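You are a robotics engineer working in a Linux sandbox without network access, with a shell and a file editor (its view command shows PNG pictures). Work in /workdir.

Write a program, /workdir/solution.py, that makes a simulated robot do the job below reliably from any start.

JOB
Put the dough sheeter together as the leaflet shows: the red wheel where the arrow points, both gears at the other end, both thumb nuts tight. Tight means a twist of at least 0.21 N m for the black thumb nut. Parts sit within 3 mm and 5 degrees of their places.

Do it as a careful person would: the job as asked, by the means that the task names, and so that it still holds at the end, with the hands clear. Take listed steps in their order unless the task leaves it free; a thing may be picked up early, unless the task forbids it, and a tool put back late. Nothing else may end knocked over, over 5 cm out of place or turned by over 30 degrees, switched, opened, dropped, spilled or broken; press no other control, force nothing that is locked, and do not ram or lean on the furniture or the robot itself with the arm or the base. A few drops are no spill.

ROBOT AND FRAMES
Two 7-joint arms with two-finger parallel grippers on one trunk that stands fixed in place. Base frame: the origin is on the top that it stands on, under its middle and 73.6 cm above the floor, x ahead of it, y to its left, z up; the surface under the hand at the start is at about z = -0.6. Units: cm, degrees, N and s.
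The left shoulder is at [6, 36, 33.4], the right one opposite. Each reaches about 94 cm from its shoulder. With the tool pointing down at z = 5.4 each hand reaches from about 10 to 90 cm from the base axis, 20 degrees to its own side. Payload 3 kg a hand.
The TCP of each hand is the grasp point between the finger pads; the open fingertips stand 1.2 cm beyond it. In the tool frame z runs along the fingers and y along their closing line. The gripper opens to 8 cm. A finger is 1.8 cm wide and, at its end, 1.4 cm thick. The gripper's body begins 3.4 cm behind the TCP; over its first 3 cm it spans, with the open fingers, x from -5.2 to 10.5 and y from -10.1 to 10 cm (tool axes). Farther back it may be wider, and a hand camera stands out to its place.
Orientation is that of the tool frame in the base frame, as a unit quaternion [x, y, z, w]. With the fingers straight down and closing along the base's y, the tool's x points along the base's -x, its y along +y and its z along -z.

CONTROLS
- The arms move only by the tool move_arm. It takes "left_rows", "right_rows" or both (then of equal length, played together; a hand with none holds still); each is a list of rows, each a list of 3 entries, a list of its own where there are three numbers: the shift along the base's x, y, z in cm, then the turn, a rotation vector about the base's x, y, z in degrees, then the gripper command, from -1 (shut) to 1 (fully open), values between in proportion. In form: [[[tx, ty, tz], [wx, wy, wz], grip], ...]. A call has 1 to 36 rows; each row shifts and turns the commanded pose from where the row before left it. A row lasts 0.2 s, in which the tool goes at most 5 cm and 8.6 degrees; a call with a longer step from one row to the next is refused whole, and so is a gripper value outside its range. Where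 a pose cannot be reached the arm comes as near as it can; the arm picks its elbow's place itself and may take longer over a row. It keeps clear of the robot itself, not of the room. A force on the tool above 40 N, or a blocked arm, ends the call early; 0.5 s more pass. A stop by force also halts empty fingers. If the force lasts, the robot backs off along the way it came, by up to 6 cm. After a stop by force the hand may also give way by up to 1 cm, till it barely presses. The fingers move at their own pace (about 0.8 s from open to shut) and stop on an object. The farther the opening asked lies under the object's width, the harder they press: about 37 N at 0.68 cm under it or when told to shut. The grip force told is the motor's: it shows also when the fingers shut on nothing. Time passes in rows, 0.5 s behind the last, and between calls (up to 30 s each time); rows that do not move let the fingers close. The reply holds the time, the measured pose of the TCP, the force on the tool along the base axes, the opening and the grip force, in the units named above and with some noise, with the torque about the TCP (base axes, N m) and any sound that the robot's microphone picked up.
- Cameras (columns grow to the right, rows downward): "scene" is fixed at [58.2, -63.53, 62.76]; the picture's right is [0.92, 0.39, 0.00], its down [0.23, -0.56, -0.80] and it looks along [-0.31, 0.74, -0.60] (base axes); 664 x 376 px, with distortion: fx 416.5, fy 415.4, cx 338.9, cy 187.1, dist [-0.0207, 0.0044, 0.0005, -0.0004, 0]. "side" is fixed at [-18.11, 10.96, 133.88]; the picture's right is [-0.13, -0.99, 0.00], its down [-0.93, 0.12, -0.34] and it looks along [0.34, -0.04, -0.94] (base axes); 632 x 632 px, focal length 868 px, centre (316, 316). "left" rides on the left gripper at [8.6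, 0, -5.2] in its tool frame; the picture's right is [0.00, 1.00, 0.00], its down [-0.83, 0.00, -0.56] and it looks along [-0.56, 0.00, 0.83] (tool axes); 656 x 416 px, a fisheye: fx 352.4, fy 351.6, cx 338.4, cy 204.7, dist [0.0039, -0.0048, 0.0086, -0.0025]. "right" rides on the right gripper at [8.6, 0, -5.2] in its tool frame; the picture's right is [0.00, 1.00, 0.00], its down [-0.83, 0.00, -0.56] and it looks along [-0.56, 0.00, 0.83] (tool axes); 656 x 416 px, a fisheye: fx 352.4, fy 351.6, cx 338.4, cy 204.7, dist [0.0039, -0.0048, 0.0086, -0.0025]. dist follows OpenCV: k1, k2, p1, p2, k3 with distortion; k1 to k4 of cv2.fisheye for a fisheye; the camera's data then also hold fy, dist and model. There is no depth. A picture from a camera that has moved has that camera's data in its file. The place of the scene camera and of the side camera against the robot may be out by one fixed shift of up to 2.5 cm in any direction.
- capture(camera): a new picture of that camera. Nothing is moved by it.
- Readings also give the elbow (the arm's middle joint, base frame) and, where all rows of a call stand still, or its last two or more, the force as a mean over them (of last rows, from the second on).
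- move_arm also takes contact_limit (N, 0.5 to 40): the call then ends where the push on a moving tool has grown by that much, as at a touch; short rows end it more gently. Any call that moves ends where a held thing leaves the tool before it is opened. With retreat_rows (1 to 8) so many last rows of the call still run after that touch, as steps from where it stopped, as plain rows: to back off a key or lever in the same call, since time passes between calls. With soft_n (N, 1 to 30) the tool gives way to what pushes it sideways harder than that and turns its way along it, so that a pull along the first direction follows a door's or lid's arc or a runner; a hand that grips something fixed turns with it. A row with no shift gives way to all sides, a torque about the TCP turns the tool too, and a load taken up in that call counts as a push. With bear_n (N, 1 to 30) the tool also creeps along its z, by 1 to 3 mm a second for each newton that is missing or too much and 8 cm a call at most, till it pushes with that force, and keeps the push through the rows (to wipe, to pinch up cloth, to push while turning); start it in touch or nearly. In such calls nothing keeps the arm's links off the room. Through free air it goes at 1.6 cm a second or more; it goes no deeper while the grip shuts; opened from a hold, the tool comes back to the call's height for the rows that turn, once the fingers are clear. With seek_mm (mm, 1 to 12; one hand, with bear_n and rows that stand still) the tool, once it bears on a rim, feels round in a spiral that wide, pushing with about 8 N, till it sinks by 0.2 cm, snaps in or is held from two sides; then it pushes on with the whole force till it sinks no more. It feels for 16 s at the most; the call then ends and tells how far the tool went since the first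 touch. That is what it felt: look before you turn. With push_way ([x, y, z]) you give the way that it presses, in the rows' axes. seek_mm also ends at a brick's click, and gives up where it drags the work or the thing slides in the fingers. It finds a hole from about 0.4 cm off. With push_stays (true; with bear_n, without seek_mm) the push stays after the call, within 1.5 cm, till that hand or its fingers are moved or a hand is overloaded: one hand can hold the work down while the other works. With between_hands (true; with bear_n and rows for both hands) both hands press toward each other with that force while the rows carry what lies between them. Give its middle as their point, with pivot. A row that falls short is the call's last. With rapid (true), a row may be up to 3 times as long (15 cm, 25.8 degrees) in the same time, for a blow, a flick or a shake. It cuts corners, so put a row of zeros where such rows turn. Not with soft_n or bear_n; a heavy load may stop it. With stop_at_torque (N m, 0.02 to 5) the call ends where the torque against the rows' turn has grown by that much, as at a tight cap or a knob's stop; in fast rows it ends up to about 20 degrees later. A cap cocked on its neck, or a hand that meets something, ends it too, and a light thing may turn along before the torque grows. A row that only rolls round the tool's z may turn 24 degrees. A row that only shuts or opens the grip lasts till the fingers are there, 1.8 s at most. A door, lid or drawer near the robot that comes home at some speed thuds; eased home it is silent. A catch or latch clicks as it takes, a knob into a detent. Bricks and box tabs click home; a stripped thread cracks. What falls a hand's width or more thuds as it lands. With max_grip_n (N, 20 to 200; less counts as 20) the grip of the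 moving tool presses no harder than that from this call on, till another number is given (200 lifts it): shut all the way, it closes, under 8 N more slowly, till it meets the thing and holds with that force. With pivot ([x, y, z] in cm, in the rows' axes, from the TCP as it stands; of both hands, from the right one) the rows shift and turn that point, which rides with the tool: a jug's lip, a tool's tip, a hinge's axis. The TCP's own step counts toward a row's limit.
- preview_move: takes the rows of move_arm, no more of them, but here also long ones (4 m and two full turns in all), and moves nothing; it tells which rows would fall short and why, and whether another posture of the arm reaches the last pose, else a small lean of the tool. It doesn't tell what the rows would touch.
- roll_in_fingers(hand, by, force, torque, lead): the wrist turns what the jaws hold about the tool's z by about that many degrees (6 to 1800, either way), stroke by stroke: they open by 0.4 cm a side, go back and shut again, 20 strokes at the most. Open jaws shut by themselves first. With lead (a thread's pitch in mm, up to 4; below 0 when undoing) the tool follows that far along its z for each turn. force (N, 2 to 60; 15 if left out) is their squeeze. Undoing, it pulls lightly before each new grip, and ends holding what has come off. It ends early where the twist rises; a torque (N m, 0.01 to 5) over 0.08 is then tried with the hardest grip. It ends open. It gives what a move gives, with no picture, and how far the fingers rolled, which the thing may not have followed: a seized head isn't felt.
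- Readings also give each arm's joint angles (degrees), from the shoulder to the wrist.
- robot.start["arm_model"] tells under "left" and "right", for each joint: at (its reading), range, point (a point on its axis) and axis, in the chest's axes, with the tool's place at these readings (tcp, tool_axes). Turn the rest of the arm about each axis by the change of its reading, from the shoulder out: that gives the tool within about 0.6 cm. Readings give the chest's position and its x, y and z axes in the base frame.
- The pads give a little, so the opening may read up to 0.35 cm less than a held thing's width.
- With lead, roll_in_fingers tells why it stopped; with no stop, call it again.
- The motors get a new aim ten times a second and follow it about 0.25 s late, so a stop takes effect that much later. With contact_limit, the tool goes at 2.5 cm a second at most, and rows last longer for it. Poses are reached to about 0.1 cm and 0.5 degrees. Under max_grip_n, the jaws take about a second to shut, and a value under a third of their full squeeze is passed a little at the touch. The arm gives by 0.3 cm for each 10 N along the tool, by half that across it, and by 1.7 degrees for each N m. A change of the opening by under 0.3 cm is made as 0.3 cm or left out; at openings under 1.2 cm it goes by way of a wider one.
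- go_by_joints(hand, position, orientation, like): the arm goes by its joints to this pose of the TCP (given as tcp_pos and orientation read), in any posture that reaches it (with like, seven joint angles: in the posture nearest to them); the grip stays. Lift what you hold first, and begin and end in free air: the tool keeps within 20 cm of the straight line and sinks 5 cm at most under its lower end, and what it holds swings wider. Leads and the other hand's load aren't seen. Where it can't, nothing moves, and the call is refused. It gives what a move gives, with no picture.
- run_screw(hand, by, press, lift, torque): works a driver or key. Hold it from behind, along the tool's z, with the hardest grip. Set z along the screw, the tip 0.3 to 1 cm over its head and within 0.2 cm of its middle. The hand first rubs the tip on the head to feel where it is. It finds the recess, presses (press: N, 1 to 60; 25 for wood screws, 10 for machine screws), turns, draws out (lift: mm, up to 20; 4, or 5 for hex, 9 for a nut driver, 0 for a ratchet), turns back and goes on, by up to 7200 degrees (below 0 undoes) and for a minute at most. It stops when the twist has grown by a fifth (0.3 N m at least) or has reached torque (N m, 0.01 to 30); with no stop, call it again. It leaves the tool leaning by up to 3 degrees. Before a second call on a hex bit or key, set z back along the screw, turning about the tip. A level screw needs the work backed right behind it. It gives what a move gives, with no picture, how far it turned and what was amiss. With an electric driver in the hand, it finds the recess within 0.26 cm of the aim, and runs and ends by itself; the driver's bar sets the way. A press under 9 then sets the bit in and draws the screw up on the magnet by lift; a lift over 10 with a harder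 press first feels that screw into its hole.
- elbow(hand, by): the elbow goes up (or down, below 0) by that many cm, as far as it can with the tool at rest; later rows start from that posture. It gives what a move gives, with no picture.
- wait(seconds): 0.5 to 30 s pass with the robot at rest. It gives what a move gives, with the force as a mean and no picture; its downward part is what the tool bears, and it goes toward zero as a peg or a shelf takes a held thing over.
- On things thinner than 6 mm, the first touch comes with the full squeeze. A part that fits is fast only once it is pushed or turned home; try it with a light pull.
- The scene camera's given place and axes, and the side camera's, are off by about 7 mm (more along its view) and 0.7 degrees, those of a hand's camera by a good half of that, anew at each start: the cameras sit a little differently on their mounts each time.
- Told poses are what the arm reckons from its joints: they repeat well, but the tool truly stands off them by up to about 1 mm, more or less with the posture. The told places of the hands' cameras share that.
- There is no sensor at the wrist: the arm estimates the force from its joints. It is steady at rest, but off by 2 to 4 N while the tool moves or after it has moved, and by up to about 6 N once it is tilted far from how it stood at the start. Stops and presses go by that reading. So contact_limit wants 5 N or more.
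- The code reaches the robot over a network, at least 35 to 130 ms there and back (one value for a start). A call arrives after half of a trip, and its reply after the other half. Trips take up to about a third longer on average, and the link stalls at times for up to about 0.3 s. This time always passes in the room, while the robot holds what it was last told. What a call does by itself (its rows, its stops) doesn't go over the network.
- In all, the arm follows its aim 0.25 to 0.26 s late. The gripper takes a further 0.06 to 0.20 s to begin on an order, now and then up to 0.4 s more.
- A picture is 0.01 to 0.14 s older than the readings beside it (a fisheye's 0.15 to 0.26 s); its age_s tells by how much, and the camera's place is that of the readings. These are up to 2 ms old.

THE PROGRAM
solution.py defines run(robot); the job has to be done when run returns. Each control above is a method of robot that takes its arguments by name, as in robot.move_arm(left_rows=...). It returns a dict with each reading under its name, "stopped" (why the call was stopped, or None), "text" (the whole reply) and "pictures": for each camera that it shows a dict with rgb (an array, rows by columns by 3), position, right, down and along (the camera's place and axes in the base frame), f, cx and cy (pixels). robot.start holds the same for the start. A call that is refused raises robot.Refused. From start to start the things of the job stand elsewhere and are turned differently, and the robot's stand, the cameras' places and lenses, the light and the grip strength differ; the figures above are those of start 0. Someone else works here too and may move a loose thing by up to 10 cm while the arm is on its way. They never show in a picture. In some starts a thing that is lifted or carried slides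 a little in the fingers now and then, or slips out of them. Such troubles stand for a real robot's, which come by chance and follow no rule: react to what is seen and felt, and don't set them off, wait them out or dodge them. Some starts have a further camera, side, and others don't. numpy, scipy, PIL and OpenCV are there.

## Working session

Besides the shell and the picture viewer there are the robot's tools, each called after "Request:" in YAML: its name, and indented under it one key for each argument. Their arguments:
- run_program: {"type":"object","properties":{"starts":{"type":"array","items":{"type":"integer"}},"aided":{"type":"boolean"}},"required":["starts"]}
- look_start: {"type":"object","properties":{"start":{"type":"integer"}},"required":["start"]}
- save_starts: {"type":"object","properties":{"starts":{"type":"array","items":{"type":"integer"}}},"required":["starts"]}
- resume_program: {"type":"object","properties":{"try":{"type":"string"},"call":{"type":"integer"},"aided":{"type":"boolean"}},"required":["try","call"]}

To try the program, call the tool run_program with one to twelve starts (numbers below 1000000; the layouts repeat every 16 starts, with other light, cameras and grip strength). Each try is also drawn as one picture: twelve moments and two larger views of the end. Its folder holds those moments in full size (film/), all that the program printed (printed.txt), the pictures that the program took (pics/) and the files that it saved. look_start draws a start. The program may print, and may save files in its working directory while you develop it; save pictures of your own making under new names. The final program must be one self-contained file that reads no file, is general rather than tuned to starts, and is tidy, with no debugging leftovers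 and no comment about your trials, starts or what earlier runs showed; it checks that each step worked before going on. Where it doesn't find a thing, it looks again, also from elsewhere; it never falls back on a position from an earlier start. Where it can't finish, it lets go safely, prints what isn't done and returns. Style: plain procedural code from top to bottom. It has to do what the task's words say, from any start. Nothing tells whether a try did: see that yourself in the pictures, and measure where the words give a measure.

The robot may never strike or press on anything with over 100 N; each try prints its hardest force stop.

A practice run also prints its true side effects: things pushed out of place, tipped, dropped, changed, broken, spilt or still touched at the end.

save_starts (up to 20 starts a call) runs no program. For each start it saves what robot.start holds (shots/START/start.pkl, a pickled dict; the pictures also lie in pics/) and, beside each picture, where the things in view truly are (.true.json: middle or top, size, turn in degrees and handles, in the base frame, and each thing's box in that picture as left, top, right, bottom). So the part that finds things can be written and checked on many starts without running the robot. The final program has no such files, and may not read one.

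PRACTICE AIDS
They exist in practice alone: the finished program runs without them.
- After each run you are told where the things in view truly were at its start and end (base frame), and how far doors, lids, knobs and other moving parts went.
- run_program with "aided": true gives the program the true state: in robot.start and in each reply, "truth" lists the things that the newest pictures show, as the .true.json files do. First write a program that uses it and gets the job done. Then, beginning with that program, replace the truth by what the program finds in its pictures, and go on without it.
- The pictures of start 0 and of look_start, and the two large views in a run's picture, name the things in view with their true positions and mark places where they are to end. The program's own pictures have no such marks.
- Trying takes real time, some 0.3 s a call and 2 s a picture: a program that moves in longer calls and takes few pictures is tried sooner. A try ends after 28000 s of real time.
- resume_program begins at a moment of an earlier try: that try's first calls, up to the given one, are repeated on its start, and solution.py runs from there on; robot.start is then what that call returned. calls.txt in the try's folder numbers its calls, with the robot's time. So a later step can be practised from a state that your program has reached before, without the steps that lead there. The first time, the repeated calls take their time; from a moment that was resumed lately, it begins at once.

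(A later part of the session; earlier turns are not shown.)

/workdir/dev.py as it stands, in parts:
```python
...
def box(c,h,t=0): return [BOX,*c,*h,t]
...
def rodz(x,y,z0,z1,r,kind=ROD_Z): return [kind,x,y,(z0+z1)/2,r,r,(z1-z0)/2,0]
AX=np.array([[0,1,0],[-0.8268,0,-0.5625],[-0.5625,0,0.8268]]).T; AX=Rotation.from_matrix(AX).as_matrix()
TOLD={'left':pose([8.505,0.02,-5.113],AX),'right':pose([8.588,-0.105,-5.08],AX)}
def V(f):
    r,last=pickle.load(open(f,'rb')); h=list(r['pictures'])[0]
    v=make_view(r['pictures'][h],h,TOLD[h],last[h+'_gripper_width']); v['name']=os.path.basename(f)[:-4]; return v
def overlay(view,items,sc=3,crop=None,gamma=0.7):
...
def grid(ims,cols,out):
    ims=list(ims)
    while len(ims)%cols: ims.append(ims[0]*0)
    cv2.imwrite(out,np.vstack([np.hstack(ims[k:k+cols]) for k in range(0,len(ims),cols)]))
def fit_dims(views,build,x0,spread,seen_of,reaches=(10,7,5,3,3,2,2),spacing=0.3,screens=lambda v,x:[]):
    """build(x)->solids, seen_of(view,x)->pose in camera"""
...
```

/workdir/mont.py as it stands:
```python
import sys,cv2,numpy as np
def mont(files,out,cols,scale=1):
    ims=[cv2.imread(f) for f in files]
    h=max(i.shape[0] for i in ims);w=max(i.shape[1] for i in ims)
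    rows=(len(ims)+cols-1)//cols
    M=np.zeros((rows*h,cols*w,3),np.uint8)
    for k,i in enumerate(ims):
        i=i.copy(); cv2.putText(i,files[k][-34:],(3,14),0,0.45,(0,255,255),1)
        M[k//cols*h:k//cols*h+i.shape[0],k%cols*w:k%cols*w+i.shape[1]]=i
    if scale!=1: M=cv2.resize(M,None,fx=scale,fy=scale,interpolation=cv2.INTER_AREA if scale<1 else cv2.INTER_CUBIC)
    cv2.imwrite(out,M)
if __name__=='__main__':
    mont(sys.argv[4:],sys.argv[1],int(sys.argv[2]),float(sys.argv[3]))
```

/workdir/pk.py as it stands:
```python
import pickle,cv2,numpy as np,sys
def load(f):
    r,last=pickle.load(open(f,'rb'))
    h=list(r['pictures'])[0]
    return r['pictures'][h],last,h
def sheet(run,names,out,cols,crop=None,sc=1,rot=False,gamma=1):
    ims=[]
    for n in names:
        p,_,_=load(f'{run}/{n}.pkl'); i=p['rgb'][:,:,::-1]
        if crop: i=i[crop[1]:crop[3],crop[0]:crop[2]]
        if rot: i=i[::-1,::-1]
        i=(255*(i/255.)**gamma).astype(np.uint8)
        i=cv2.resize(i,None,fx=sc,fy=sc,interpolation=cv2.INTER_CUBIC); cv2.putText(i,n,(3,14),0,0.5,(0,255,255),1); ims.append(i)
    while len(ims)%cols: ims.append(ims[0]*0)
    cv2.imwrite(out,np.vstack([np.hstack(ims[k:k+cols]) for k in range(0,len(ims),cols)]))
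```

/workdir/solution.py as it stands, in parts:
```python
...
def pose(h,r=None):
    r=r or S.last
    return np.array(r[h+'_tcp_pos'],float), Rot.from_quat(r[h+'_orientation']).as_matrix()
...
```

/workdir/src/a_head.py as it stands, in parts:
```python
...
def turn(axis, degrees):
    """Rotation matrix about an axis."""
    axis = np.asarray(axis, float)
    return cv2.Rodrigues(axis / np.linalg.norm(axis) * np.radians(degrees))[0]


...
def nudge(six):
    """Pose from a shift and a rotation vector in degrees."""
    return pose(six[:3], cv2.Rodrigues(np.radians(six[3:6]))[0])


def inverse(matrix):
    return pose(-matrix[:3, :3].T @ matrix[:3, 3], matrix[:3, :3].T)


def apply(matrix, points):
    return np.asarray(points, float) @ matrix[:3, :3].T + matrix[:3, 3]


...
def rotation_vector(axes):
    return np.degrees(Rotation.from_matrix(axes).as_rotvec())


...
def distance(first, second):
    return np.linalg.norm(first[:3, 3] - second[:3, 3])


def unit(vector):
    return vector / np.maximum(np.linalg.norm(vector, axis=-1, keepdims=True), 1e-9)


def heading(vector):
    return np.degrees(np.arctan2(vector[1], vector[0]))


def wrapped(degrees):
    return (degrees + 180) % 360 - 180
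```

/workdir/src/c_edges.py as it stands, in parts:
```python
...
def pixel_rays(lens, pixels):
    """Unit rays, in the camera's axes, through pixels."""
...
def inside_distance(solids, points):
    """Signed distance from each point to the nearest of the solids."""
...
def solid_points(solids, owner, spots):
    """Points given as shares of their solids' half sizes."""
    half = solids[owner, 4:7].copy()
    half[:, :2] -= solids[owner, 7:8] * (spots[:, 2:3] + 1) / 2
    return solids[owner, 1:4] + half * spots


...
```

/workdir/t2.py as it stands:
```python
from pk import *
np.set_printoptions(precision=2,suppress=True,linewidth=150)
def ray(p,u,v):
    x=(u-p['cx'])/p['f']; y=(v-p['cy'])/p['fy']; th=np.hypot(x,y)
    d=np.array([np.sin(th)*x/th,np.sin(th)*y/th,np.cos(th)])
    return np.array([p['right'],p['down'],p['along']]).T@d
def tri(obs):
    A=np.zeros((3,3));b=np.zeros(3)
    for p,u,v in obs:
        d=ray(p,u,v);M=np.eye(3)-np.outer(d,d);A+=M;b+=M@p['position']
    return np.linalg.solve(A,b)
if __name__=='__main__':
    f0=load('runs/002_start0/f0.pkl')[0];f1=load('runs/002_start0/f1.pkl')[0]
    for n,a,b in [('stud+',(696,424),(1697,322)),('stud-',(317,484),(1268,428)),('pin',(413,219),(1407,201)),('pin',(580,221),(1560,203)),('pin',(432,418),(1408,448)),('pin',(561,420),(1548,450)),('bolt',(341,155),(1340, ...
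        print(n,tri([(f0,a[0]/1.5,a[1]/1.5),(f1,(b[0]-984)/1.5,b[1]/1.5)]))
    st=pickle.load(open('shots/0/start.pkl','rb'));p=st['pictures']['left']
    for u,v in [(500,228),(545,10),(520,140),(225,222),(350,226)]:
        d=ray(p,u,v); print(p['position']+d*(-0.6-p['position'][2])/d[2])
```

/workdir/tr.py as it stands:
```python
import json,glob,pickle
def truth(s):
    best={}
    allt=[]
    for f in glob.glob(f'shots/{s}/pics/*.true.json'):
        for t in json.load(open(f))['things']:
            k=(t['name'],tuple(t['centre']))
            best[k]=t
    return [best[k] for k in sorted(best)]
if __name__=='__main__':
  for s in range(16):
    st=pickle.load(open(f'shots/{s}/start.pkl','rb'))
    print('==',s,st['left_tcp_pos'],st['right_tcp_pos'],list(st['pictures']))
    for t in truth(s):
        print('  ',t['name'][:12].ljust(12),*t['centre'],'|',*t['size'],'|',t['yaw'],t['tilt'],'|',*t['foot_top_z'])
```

View /workdir/v/a.png

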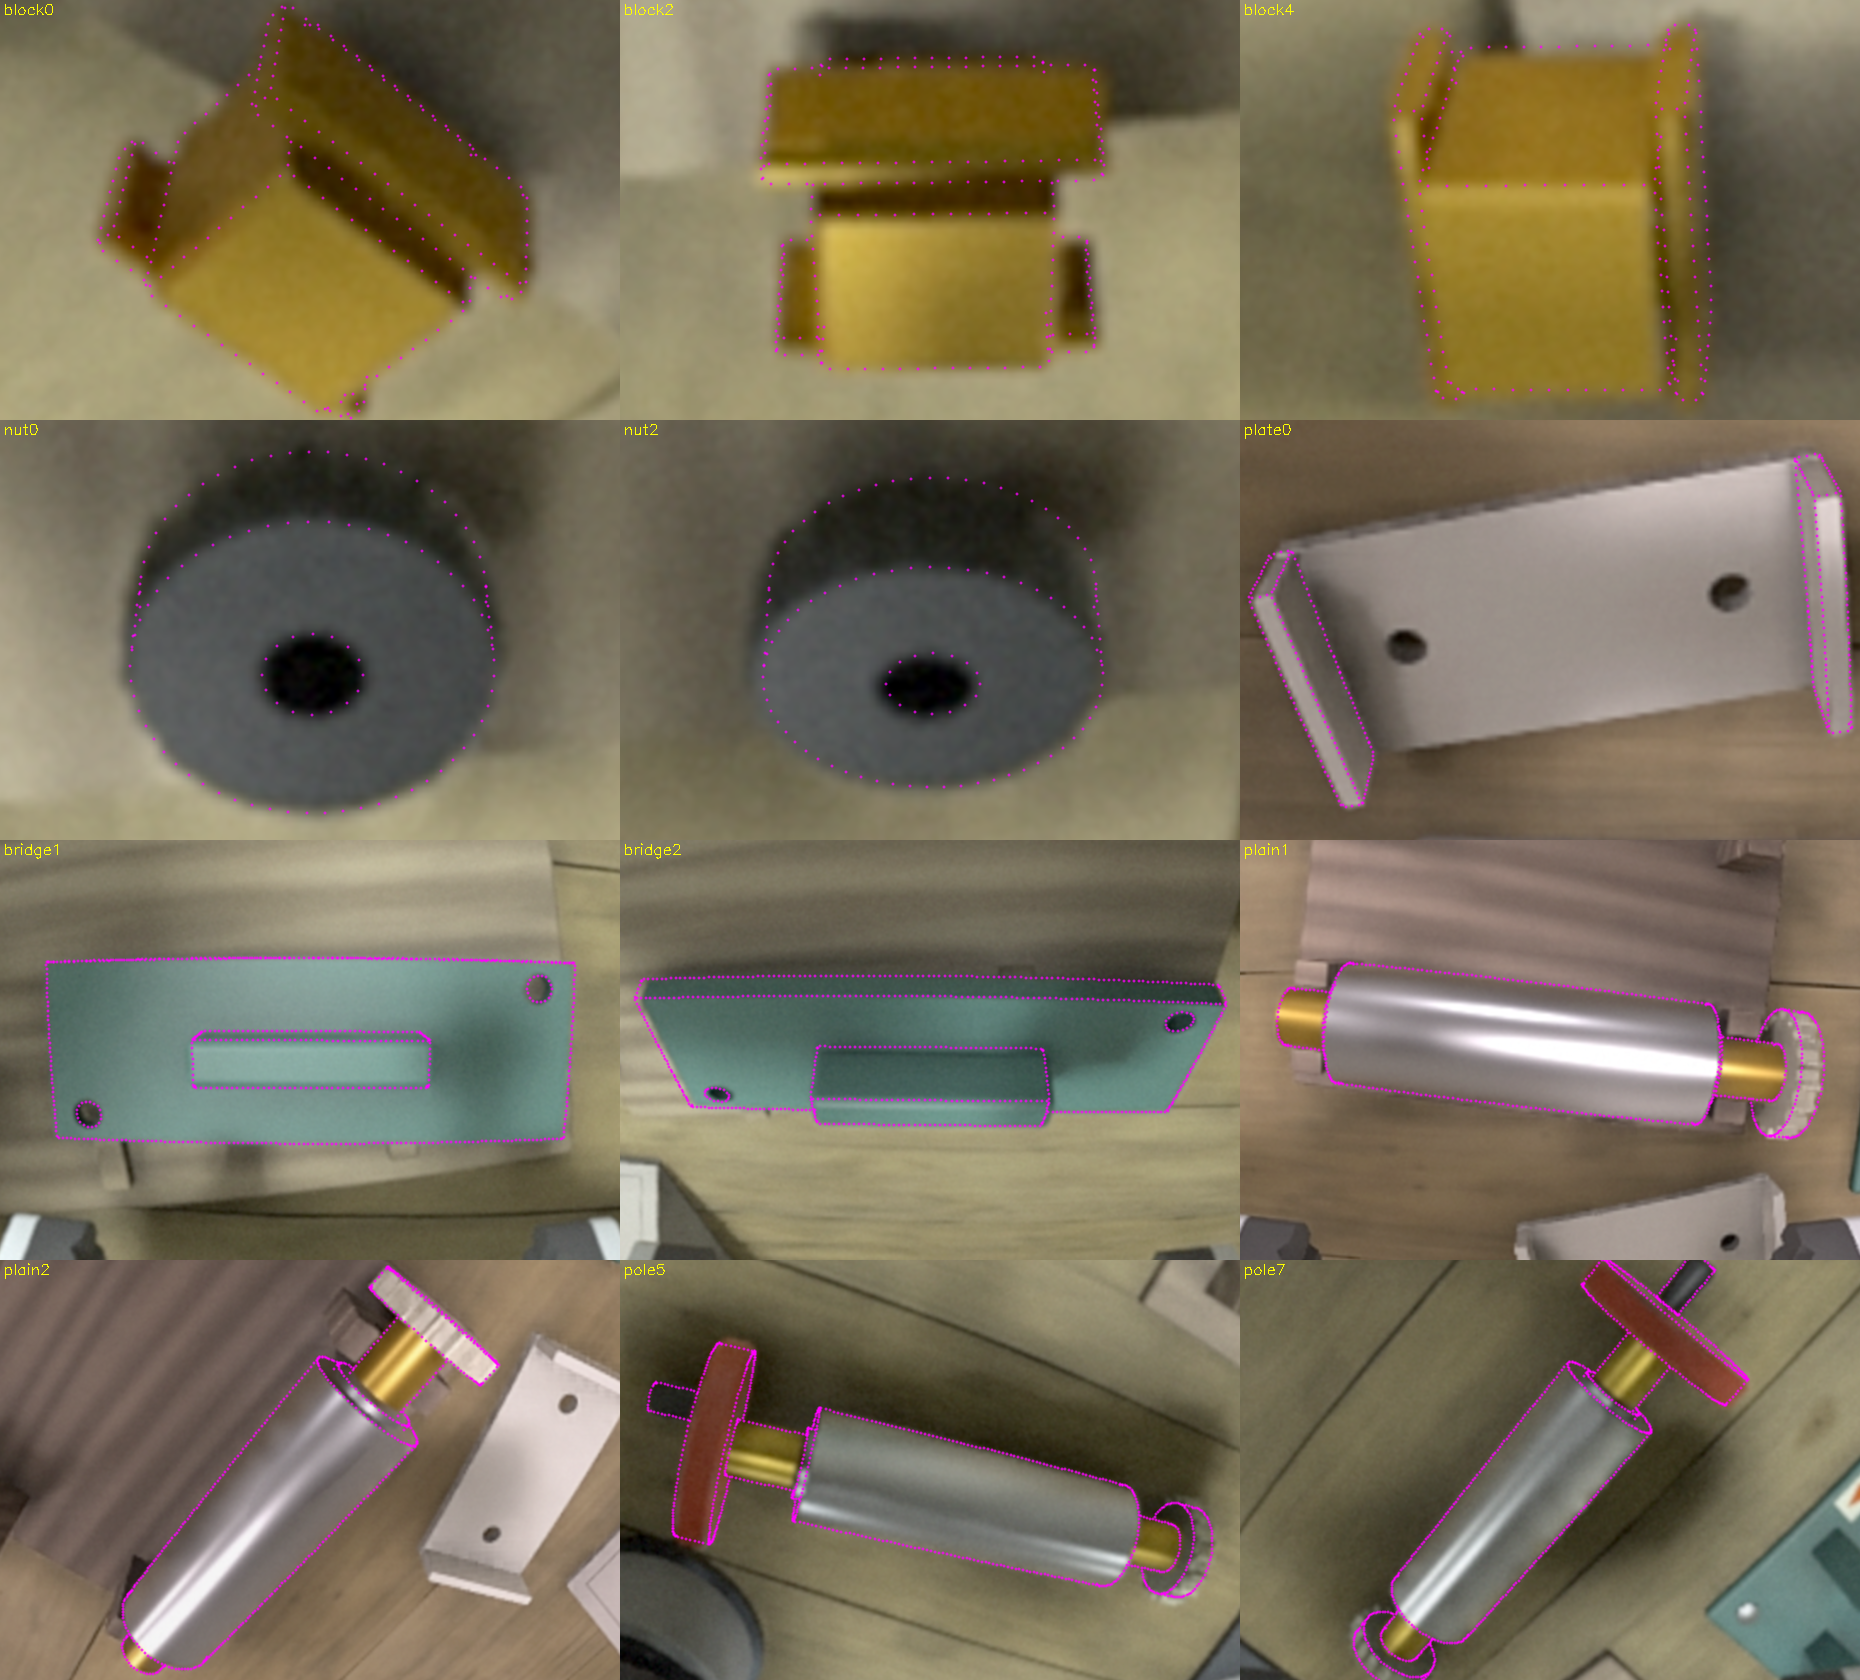

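```bash
cd /workdir
cat > t5.py <<'E'
from dev import *
from t2 import tri,load
c=pickle.load(open('cal0.pkl','rb'))
M={'left':TOLD['left']@nudge(c[4:10]),'right':TOLD['right']@nudge(c[10:16])}
R4='runs/004_start0/'
views=[]
for i in [0,1,2,3,4,5,6,10]:
    v=V(R4+f'hand{i}.pkl'); l=load(R4+f'hand{i}.pkl')[1]
    v['other']=pose(l['right_tcp_pos'],Rotation.from_quat(l['right_orientation']).as_matrix()); views.append(v)
D=dict(x0=-5.2,x1=-2.2,by=1.9,z0=-9,z1=-5)
K=list(D)
build=lambda x:np.array([box(((x[0]+x[1])/2,0,(x[3]+x[4])/2),((x[1]-x[0])/2,x[2],(x[4]-x[3])/2))])
seen=lambda v,x:inverse(v['tool']@M['left'])@v['other']
body=np.array([box((0,0,-6.7),(2.2,10,3.3))])
x,_=fit_dims(views,build,list(D.values()),[.5]*5,seen,(8,6,5,4,3,2),0.15,lambda v,x:[(body,seen(v,x),1)]);print(x);B=build(x)
bc=lambda x:np.array([box((0,0,0),x[3:6])])
seenc=lambda v,x:seen(v,x)@pose(x[:3],AX)
x,_=fit_dims(views,bc,[8.8,0,-5.4,1.35,1.35,1.35],[.5]*6,seenc,(8,6,5,4,3,2),0.15,lambda v,x:[(body,seen(v,x),1)]);print(x)
S=np.array([box((0,0,-4.4),(1.9,10,1.0)),box((0,0,-7.7),(2.7,10.2,2.3)),rodz(0,0,-16,-10.9,4.4),box((0,4.7,0.3),(0.9,0.7,0.9)),box((0,-4.7,0.3),(0.9,0.7,0.9))])
grid([overlay(v,[(np.r_[B,S],seen(v,x),1),(bc(x),seenc(v,x),1)],3,(930,760)) for v in [views[i] for i in (0,3,6,7)]],2,'v/a.png')
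E
python t5.py
```

```text
share 0.615 n 735
[-5.09 -3.01  1.55 -9.01 -4.51]
share 0.415 n 979
[ 8.61 -0.03 -5.65  1.17  1.17  2.24]
```

View /workdir/v/a.png

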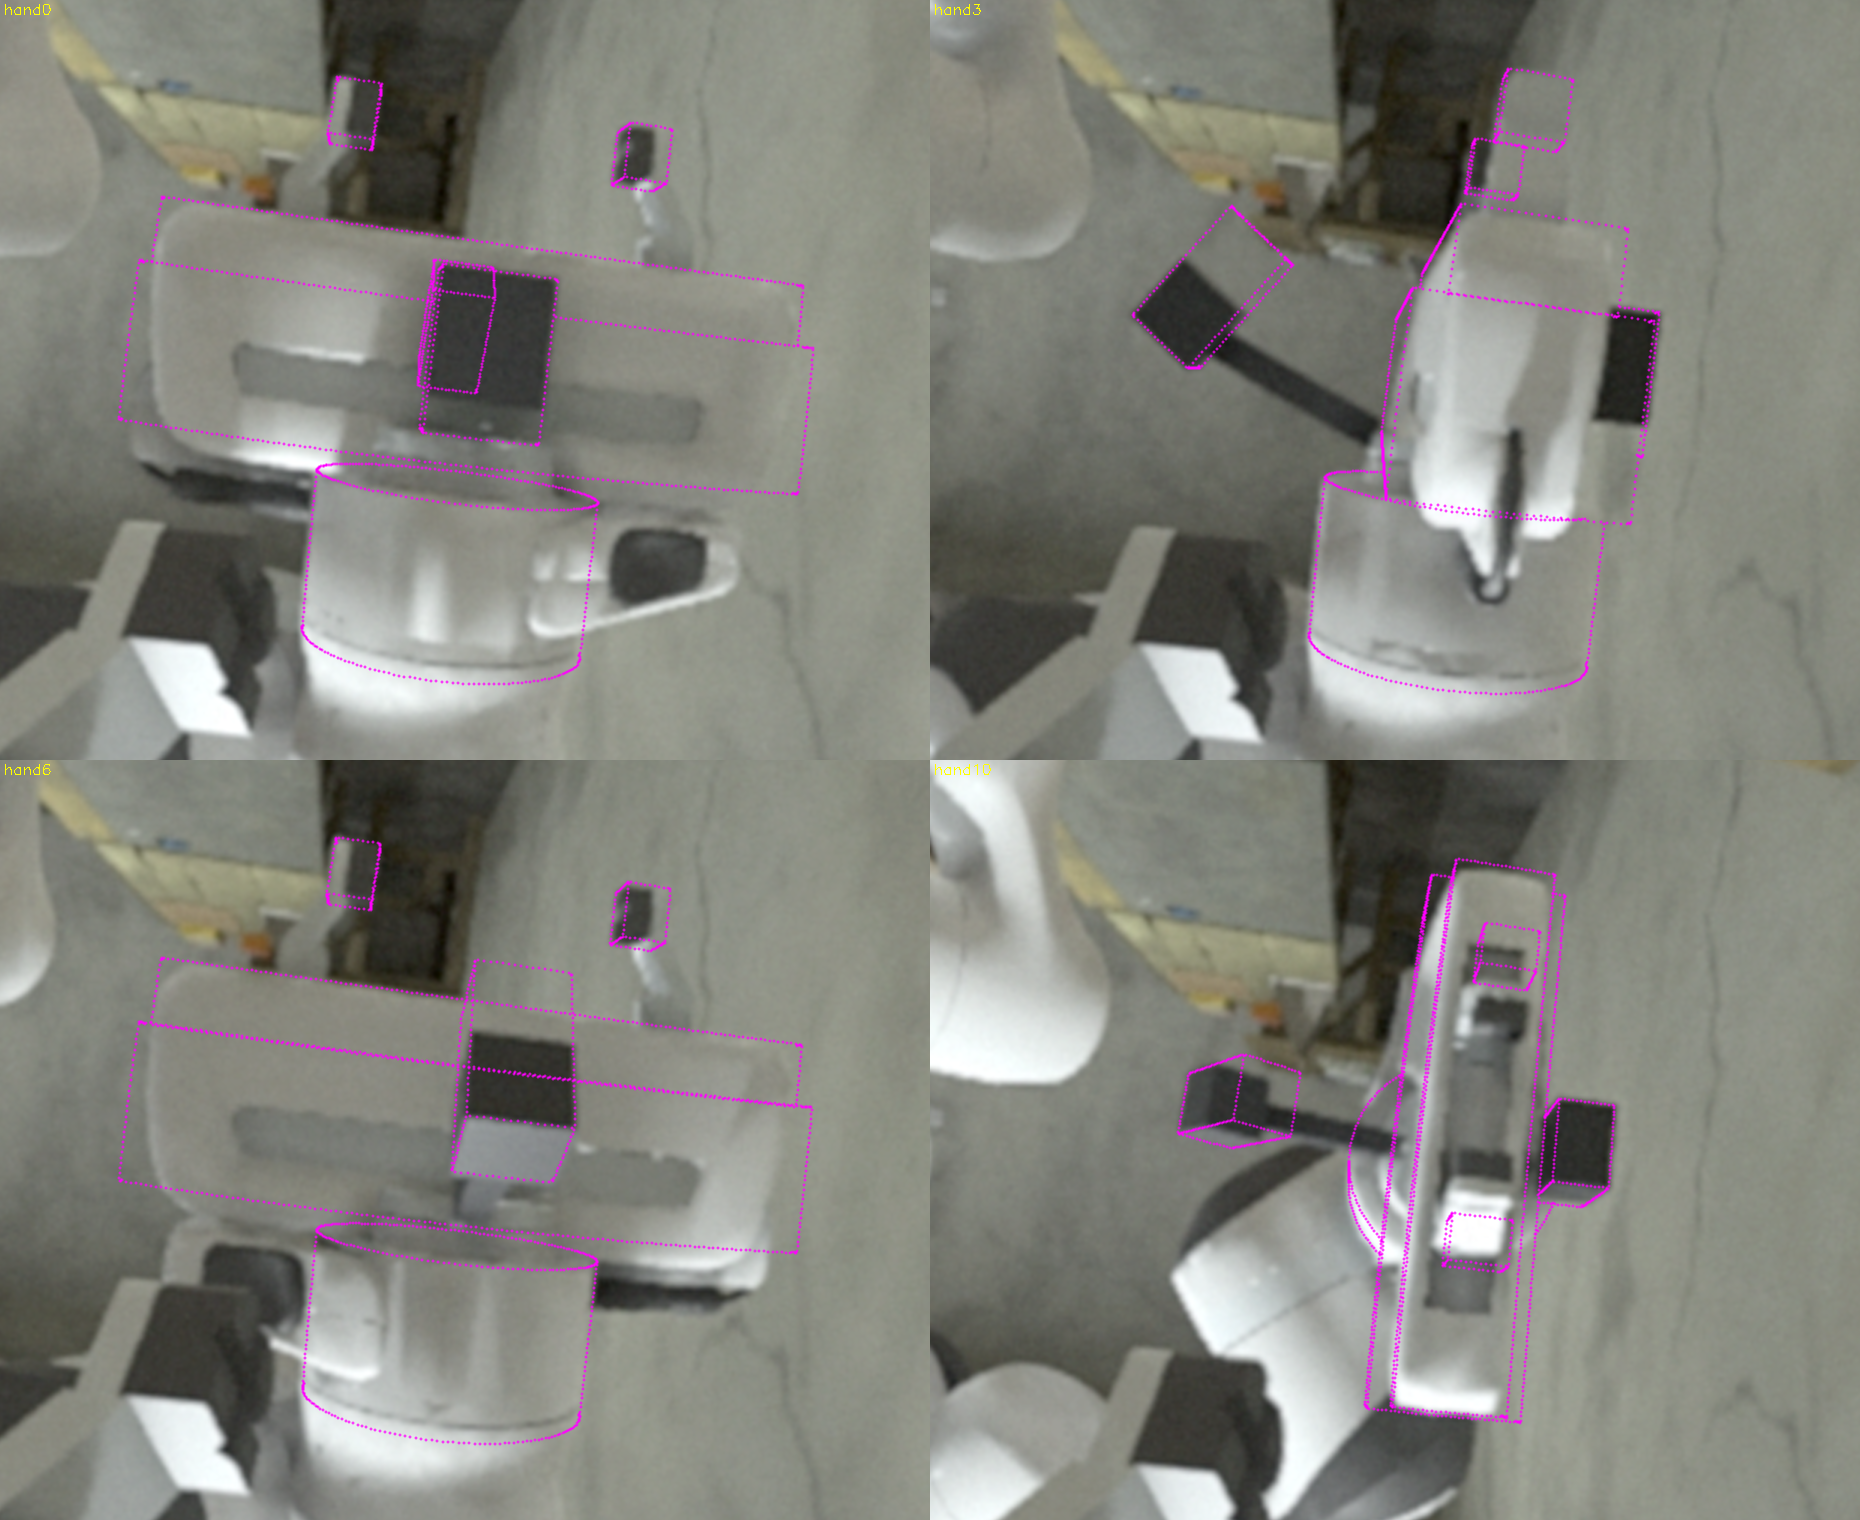

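```bash
cd /workdir; cat > t6.py <<'E'
from dev import *
c=pickle.load(open('cal0.pkl','rb'))
M={'left':TOLD['left']@nudge(c[4:10]),'right':TOLD['right']@nudge(c[10:16])}
R4='runs/004_start0/'
views=[V(R4+f'pole{i}.pkl') for i in range(8)]
def tri(obs):
    A=np.zeros((3,3));b=np.zeros(3)
    for i,u,v in obs:
        w=views[i];T=w['tool']@M['left'];d=T[:3,:3]@pixel_rays(w['lens'],[u-656*(i%3),v-416*(i//3)]);N=np.eye(3)-np.outer(d,d);A+=N;b+=N@T[:3,3]
    return np.linalg.solve(A,b)
def onz(i,u,v,z):
    w=views[i];T=w['tool']@M['left'];d=T[:3,:3]@pixel_rays(w['lens'],[u-656*(i%3),v-416*(i//3)]);return T[:3,3]+d*(z-T[2,3])/d[2]
print('plate corner',tri([(0,399,180),(3,214,630),(4,884,602)]),tri([(0,361,154),(3,170,576),(4,880,500)]))
print('pole foot',tri([(0,343,215),(3,120,660),(4,755,570)]))
print('knob',tri([(0,308,258),(3,60,685),(2,1410,85)]))
print('base plate',onz(2,1682,101,0),onz(2,1543,175,0),onz(2,1731,190,0),onz(4,1018,731,0),onz(4,812,722,0))
S=np.array([rodz(0,0,-0.6,4.5,5.2),box((-2,0,9.5),(9.2,3,4.5)),box((2,-36,-0.3),(13.5,11,0.3)),box((1.5,-36,3),(11.5,9.5,3)),rodz(6,-36,0,20,6.2),box((2,36,-0.3),(13.5,11,0.3)),rodz(6,36,0,20,6.2)])
P=np.array([rodz(0,0,0,70,2)])
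seen=lambda v:inverse(v['tool']@M['left'])
grid([overlay(v,[(S,seen(v),1),(P,seen(v)@pose([-2,0,13],turn(Y,-12)),1)],1.4) for v in [views[i] for i in (0,2,3,6)]],2,'v/a.png')
E
python t6.py
```

```text
plate corner [ 7.664 -1.812 11.076] [ 7.582  2.605 10.194]
pole foot [ 0.357  0.181 11.138]
knob [-9.405 -0.112  9.837]
base plate [ 15.92  -26.449   0.   ] [-10.035 -26.758  -0.   ] [ 15.693 -45.366   0.   ] [ 15.493 -25.786   0.   ] [-10.102 -26.269   0.   ]
```

View /workdir/v/a.png

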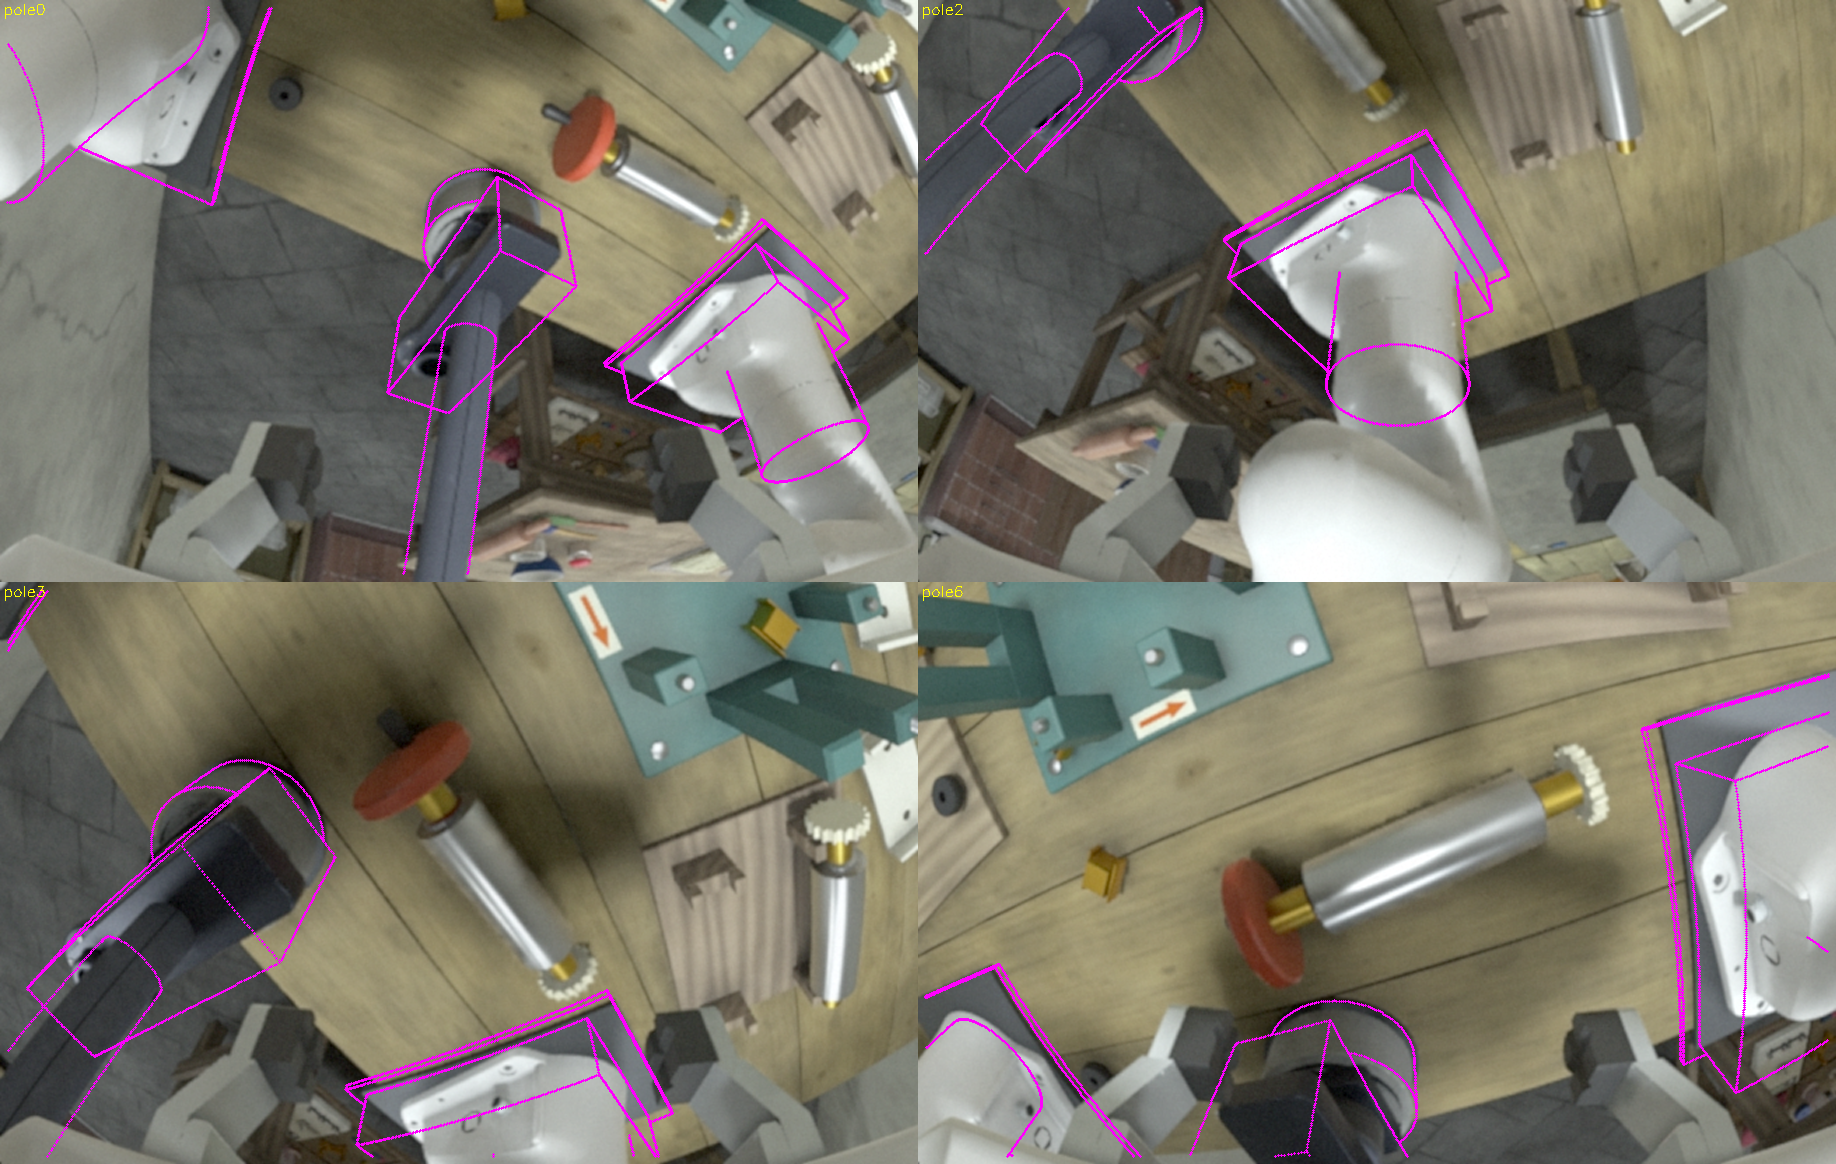

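```bash
cd /workdir; cat > src/b_models.py <<'E'
# ---------------------------------------------------------------- shapes
# A solid is a row: kind, middle, half sizes, taper. The sheeter's parts are given at a nominal
# size; the one scale that they share is measured on the frame.

BOX, ROD_X, ROD_Z, HOLE = range(4)
SIGNS = (-1, 1)


def box(middle, half, taper=0.0):
    return [BOX, *middle, *half, taper]


def rod_x(start, end, radius, z=0.0):
    return [ROD_X, (start + end) / 2, 0, z, (end - start) / 2, radius, radius, 0]


def rod_z(x, y, foot, top, radius, kind=ROD_Z):
    return [kind, x, y, (foot + top) / 2, radius, radius, (top - foot) / 2, 0]


def pillar(x, y, foot, top, half_x, half_y, taper=0.0):
    return box((x, y, (foot + top) / 2), (half_x, half_y, (top - foot) / 2), taper)


def model(solids, spacing):
    return {'solids': np.array(solids, float), 'spacing': spacing}


# The frame's x runs along the rollers towards the wheel, z = 0 is the table.
UPRIGHT_X, STUD_Y, PIN_X, PIN_Y = 7.27, 2.07, 3.53, 6.05
BASE_TOP, SLOT_FLOOR, PIN_POST_TOP, PIN_TOP, UPRIGHT_TOP, STUD_TOP = 0.78, 4.42, 6.7, 7.42, 13.02, 15.1
BRIDGE_THICKNESS = 0.78
CORNERS = [(a, b) for a in SIGNS for b in SIGNS]
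ROLLER = [rod_x(-6.0, 6.0, 2.02), rod_x(-6.24, 6.24, 1.35), rod_x(-9.55, -8.68, 2.15)]
MODELS = {
    'frame': model(
        [pillar(0, 0, 0, BASE_TOP, 10.0, 8.5)]
        + [pillar(a * UPRIGHT_X, 0, BASE_TOP, SLOT_FLOOR, 0.79, 1.06) for a in SIGNS]
        + [rod_z(a * UPRIGHT_X, a * STUD_Y, UPRIGHT_TOP, STUD_TOP, 0.39) for a in SIGNS]
        + [pillar(a * UPRIGHT_X, b * 2.085, BASE_TOP, 12.7, 0.79, 1.025) for a, b in CORNERS]
        + [pillar(a * UPRIGHT_X, b * 2.085, 12.7, UPRIGHT_TOP, 0.79, 1.025, 0.18) for a, b in CORNERS]
        + [pillar(a * PIN_X, b * PIN_Y, BASE_TOP, PIN_POST_TOP, 0.84, 1.15) for a, b in CORNERS]
        + [rod_z(a * PIN_X, b * PIN_Y, PIN_POST_TOP, PIN_TOP, 0.3) for a, b in CORNERS]
        + [rod_z(a * 8.55, b * 7.07, BASE_TOP, 0.92, 0.51) for a, b in CORNERS], 0.5),
    'wheel roller': model(ROLLER + [rod_x(-8.68, 8.67, 1.0), rod_x(8.67, 9.9, 3.42)], 0.3),
    'plain roller': model(ROLLER + [rod_x(-8.68, 8.06, 1.0)], 0.3),
    'block': model([box((0, 0, 0), (0.89, 0.98, 1.07))]
                   + [box((a * 1.005, 0, 0), (0.115, 1.39, 0.64)) for a in SIGNS], 0.15),
    'bridge': model([pillar(0, 0, 0, BRIDGE_THICKNESS, 8.52, 2.94), pillar(0, 0, BRIDGE_THICKNESS, 2.68, 3.36, 0.69)]
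                    + [rod_z(a * UPRIGHT_X, a * STUD_Y, 0, BRIDGE_THICKNESS, 0.45, HOLE) for a in SIGNS], 0.3),
    'nut': model([rod_z(0, 0, -0.35, 0.72, 1.43), rod_z(0, 0, -0.75, -0.35, 0.9),
                  rod_z(0, 0, -0.75, 0.72, 0.39, HOLE)], 0.15),
    'plate': model([pillar(0, 0, 0, 0.58, 5.16, 2.83)] + [pillar(a * 5.405, 0, 0, 2.33, 0.245, 2.83) for a in SIGNS]
                   + [rod_z(a * PIN_X, 0, 0, 0.58, 0.42, HOLE) for a in SIGNS], 0.25),
}
CRANK = np.array([rod_x(9.9, 12.3, 0.56, -2.64)])

# The hand in the tool's axes, and the robot's fixed parts in the base frame.
CAMERA_AXES = turn(Y, -34.23) @ turn(Z, 90)
NOMINAL_MOUNT = pose((8.55, 0, -5.1), CAMERA_AXES)
HAND_BODY = [
    (pose(), np.array([pillar(0, 0, -5.2, -3.4, 1.9, 10.05), pillar(0, 0, -7.4, -5.2, 2.55, 10.2),
                       pillar(0, 0, -10.8, -7.4, 3.15, 10.4), pillar(0, 0, -14.6, -10.8, 2.4, 10.2),
                       pillar(-4.1, 0, -8.6, -4.45, 1.1, 1.65), rod_z(0, 0, -19, -10.7, 4.5)])),
    (pose((9.1, 0, -6.45), CAMERA_AXES), np.array([box((0, 0, 0), (1.25, 1.25, 1.3))])),
    (pose((5.7, 0, -8.4), turn(Y, -29)), np.array([box((0, 0, 0), (3.6, 0.5, 0.55))]))]
ROBOT_FIXED = [
    (pose(), np.array([rod_z(0, 0, -1, 6, 5.1), pillar(-2.3, 0, 6, 11.5, 10.1, 2.8)]
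                      + [pillar(3, a * 36, -1, 0, 13, 10) for a in SIGNS]
                      + [pillar(-1.5, a * 36, 0, 9, 8.2, 9.4) for a in SIGNS]
                      + [rod_z(6, a * 36, 0, 14, 7.3) for a in SIGNS])),
    (pose((0.3, 0, 11), turn(Y, -11.5)), np.array([rod_z(0, 0, 0, 75, 2.0), pillar(1, 0, 70, 90, 8, 8)]))]


def finger_solids(opening):
    return np.array([pillar(0, a * (opening / 2 + (inner + outer) / 2), back, tip, half, (outer - inner) / 2)
                     for a in SIGNS for back, tip, inner, outer, half in (
                         (-0.2, 1.2, 0, 1.42, 0.9), (-1.4, -0.2, 0, 1.95, 0.95), (-3.4, -1.4, 0.2, 2.6, 1.05))])


def scaled(solids, scale):
    return solids * np.r_[1, np.full(7, scale)]


def surface_points(solids, spacing):
    """Points all over the solids' faces."""
    found = []
    for solid in solids[solids[:, 0] != HOLE]:
        lines = [np.linspace(-1, 1, int(np.ceil(2 * half / spacing)) + 1) for half in solid[4:7]]
        spots = np.stack(np.meshgrid(*lines, indexing='ij'), -1).reshape(-1, 3)
        spots = spots[np.abs(spots).max(1) == 1]
        if solid[0] != BOX:
            across = [1, 2] if solid[0] == ROD_X else [0, 1]
            spots[:, across] = unit(spots[:, across]) * np.abs(spots[:, across]).max(1, keepdims=True)
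        found.append(solid_points(solid[None], np.zeros(len(spots), int), spots))
    points = np.concatenate(found)
    return points[inside_distance(solids, points) > -0.02]


E
cat > src/d_arm.py <<'E'
# ---------------------------------------------------------------- arm kinematics

def make_arm(start, hand):
    """Joint axes and a cover of spheres (link, middle, radius) from the robot's own description."""
    told = start['arm_model'][hand]
    chest = np.array(start['chest position'], float)
    point, axis = np.array(told['point']) + chest, unit(np.array(told['axis']))
    tool = pose(told['tcp'] + chest, Rotation.from_matrix(np.array(told['tool_axes']).T).as_matrix())
    shoulder, upper, elbow, wrist = point[1], point[2], point[3], point[4]
    fore = axis[4] * np.sign((wrist - elbow) @ axis[4])
    spheres = [(0, shoulder - Z * drop, 6.2) for drop in (7, 13, 19)]
    spheres += [(1, shoulder + (upper - shoulder) * share, 6.2) for share in (0.25, 0.45, 0.65, 0.85)]
    spheres += [(3, wrist - fore * back, 6.0) for back in (38, 32, 26, 20)]
    spheres += [(4, wrist, 5.8)]
    for a in SIGNS:
        spheres += [(0, shoulder + a * 6.5 * axis[1], 6.5), (2, elbow + a * 5.5 * axis[3], 6.2),
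                    (4, wrist + a * 7.5 * axis[5], 5.0)]
        spheres += [(4, wrist - fore * back + a * aside * axis[5], 4.0) for back, aside in ((7, 8.5), (14, 6.5))]
    spheres += [(5, apply(tool, (0, 0, -back)), 5.2) for back in (18, 24)]
    link, middle, radius = (np.array(column) for column in zip(*spheres))
    cross = np.array([np.cross(np.eye(3), way) for way in axis])
    return {'at': np.array(told['at']), 'range': np.array(told['range']), 'point': point, 'axis': axis,
            'cross': cross, 'tool': tool, 'link': link, 'middle': middle, 'radius': radius}


def link_motions(arm, joints):
    """For rows of joint angles, how each link is turned and shifted from the described posture."""
    angle = np.radians(joints - arm['at'])[:, :, None, None]
    single = np.eye(3) + np.sin(angle) * arm['cross'] + (1 - np.cos(angle)) * (arm['cross'] @ arm['cross'])
    offset = arm['point'] - (single @ arm['point'][:, :, None])[..., 0]
    turns, shifts = [single[:, 0]], [offset[:, 0]]
    for joint in range(1, 7):
        shifts.append(shifts[-1] + (turns[-1] @ offset[:, joint, :, None])[..., 0])
        turns.append(turns[-1] @ single[:, joint])
    return np.stack(turns, 1), np.stack(shifts, 1)


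def tool_poses(arm, turns, shifts):
    poses = np.tile(np.eye(4), (len(turns), 1, 1))
    poses[:, :3, :3], poses[:, :3, 3] = turns[:, 6], shifts[:, 6]
    return poses @ arm['tool']


def sphere_middles(arm, turns, shifts):
    return (turns[:, arm['link']] @ arm['middle'][:, :, None])[..., 0] + shifts[:, arm['link']]


def solve_joints(arm, joints, targets, rounds, frozen=None):
    """Damped least squares towards the target poses; gives the joints and whether each got there."""
    joints = np.array(joints, float)
    for index in range(rounds + 1):
        turns, shifts = link_motions(arm, joints)
        poses = tool_poses(arm, turns, shifts)
        swing = Rotation.from_matrix(targets[..., :3, :3] @ poses[:, :3, :3].transpose(0, 2, 1)).as_rotvec()
        error = np.c_[targets[..., :3, 3] - poses[:, :3, 3], 25 * swing]
        size = np.linalg.norm(error, axis=1)
        if index == rounds or size.max() < 0.01:
            return joints, size < 0.08
        axes = (turns @ arm['axis'][:, :, None])[..., 0]
        points = (turns @ arm['point'][:, :, None])[..., 0] + shifts
        slope = np.concatenate([np.cross(axes, poses[:, None, :3, 3] - points), 25 * axes], 2)
        if frozen is not None:
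            slope[:, frozen] = 0
        error *= np.minimum(1, 12 / np.maximum(size, 1e-9))[:, None]
        damping = (0.2 + np.minimum(size, 10))[:, None, None] * np.eye(6)
        step = slope @ np.linalg.solve(slope.transpose(0, 2, 1) @ slope + damping, error[:, :, None])
        joints = np.clip(joints + np.degrees(step[..., 0]), *arm['range'].T)


def postures(arm, target):
    """Postures with differently swung elbows that put the tool at a pose."""
    inward = np.sign(arm['axis'][0][2])
    bearing = inward * heading(target[:3, 3] - arm['point'][0])
    roll = wrapped(bearing - inward * heading(-target[:3, 0]) + 45) - 45
    seeds = [[bearing - swing, -10, swing, 135, 0, 50, np.clip(roll + wrap, -200, 110)]
             for swing in (0, -20, 20, -40, 40, -60, 60, -80, 80, -100, 100)
             for wrap in ([0] if abs(roll + 45) < 110 else [0, -360 * np.sign(roll + 45)])]
    joints, reached = solve_joints(arm, seeds, target, 28, frozen=2)
    return joints[reached]


def limit_room(arm, joints):
    return np.minimum(joints - arm['range'][:, 0], arm['range'][:, 1] - joints).min(-1)


def between(first, second, step=3.0, step_angle=8.0):
    """Poses along the straight way from one pose to another, without the first."""
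    swing = rotation_vector(second[:3, :3] @ first[:3, :3].T)
    count = int(max(1, np.ceil(distance(first, second) / step), np.ceil(np.linalg.norm(swing) / step_angle)))
    return [pose(first[:3, 3] + share * (second[:3, 3] - first[:3, 3]),
                 nudge(np.r_[0, 0, 0, swing * share])[:3, :3] @ first[:3, :3])
            for share in np.arange(1, count + 1) / count]


E
cat > t7.py <<'E'
exec(open('src/a_head.py').read());exec(open('src/b_models.py').read());exec(open('src/c_edges.py').read());exec(open('src/d_arm.py').read())
import pickle,time
np.set_printoptions(precision=1,suppress=True,linewidth=170)
st=pickle.load(open('shots/0/start.pkl','rb'))
print(CAMERA_AXES.T)
from pk import load
for h,f in (('right','runs/003_start0/plain4.pkl'),('left','runs/003_start0/fr6.pkl')):
    arm=make_arm(st,h); l=load(f)[1]
    print(tool_poses(arm,*link_motions(arm,np.array([l[h+'_joint angles']])))[0,:3,3]-l[h+'_tcp_pos'])
D=np.diag([-1.,1,-1])
for h,p,yaw in (('left',(35,30,30),0),('left',(3.6,21,3),-120),('right',(13,-9,3),90),('right',(35,-9,10),-150)):
    arm=make_arm(st,h); t=time.time(); q=postures(arm,pose(p,turn(Z,yaw)@D)); print(h,p,time.time()-t); print(q)
# predicted straight moves against the log
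arm=make_arm(st,'right'); q=np.array([st['right_joint angles']]); T=pose(st['right_tcp_pos'],D)
for p,R in (((35,-25,38),D),((38,-14,22),turn(Y,-15)@D),((38,-3,22),turn(Y,-15)@D),((38,8,22),turn(Y,-15)@D),((30,-3,30),D)):
    for W in between(T,pose(p,R),1,2): q,ok=solve_joints(arm,q,W,4)
    T=pose(p,R); print(q,ok)
E
python t7.py; grep "move right" runs/002_start0/printed.txt | head -5
```

```text
[[ 0.   1.   0. ]
 [-0.8  0.  -0.6]
 [-0.6  0.   0.8]]
[-0.  0. -0.]
[-0.  0. -0.]
left (35, 30, 30) 0.006758213043212891
[[ 11.7 -46.    0.  163.7  -0.   62.2  11.7]
 [ 32.  -48.5 -20.  163.2 -16.5  64.4  25.7]
 [ -8.6 -48.4  20.  163.2  16.5  64.4  -2.3]
 [ 54.3 -58.4 -40.  161.5 -34.9  73.1  41.9]
 [-30.9 -58.3  40.  161.5  34.9  73.1 -18.6]]
left (3.6, 21, 3) 0.0061266422271728516
[]
right (13, -9, 3) 0.006061077117919922
[[  75.4   11.6    0.   173.7   -0.    -5.3  -14.6]
 [ 101.7   24.6  -40.   153.9 -113.   -16.9   88.2]
 [  49.1   24.6   40.   153.9  113.   -16.9 -117.4]
 [ 160.9   32.3  -60.   163.9   92.7   27.6  -77.9]
 [ -10.    32.3   60.   163.9  -92.7   27.6   48.7]]
right (35, -9, 10) 0.007421731948852539
[[  42.9    4.2    0.   156.8    0.    19.  -167.1]
 [  64.     4.5  -20.   156.8    4.7   19.1 -170.4]
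 [  21.9    4.5   20.   156.8   -4.7   19.1 -163.7]
 [  85.3    5.6  -40.   156.6   10.9   19.4 -174.8]
 [   0.5    5.6   40.   156.6  -10.9   19.4 -159.3]
 [ 108.     9.5  -60.   156.    23.6   20.9 -183.9]
 [ -22.1    9.5   60.   156.   -23.7   20.9 -150.2]
 [ -48.3   46.    80.   150.4  -71.7   48.3 -119. ]
 [ 131.7  -45.9 -100.   150.4  -71.6   48.2 -119.1]]
[[ 18.3 -45.9   2.  151.8   1.5  74.1  19.3]] [ True]
[[ 16.9 -23.   21.7 164.2  -1.9  25.4  39.5]] [ True]
[[ 13.2 -10.2  35.1 150.2 -11.1  28.6  57.7]] [ True]
[[ 14.8   7.   41.3 132.  -28.5  37.5  77.5]] [ True]
[[ 21.5 -25.8  31.3 146.4  15.6  57.   41.5]] [ True]
move right [ 35 -25  38] err [-0.02  0.   -0.01] 0.36 [17.7, -46.2, 2.5, 152.1, 1.9, 73.9, 18.9] 0.88 []
move right [ 38 -14  22] err [0.06 0.   0.01] 0.48 [16.0, -23.0, 22.7, 163.9, -0.9, 26.0, 38.9] 0.75 []
move right [38 -3 22] err [-0.05  0.04  0.  ] 0.24 [11.8, -10.5, 36.7, 150.2, -10.7, 28.5, 57.5] 0.58 []
move right [38  8 22] err [-0.02  0.02  0.03] 0.07 [13.0, 7.1, 43.1, 132.0, -28.7, 37.7, 77.6] 0.61 []
move right [30 -3 30] err [-0.02 -0.05  0.  ] 0.5 [21.4, -26.1, 31.3, 146.7, 16.0, 56.8, 40.9] 0.68 []
```

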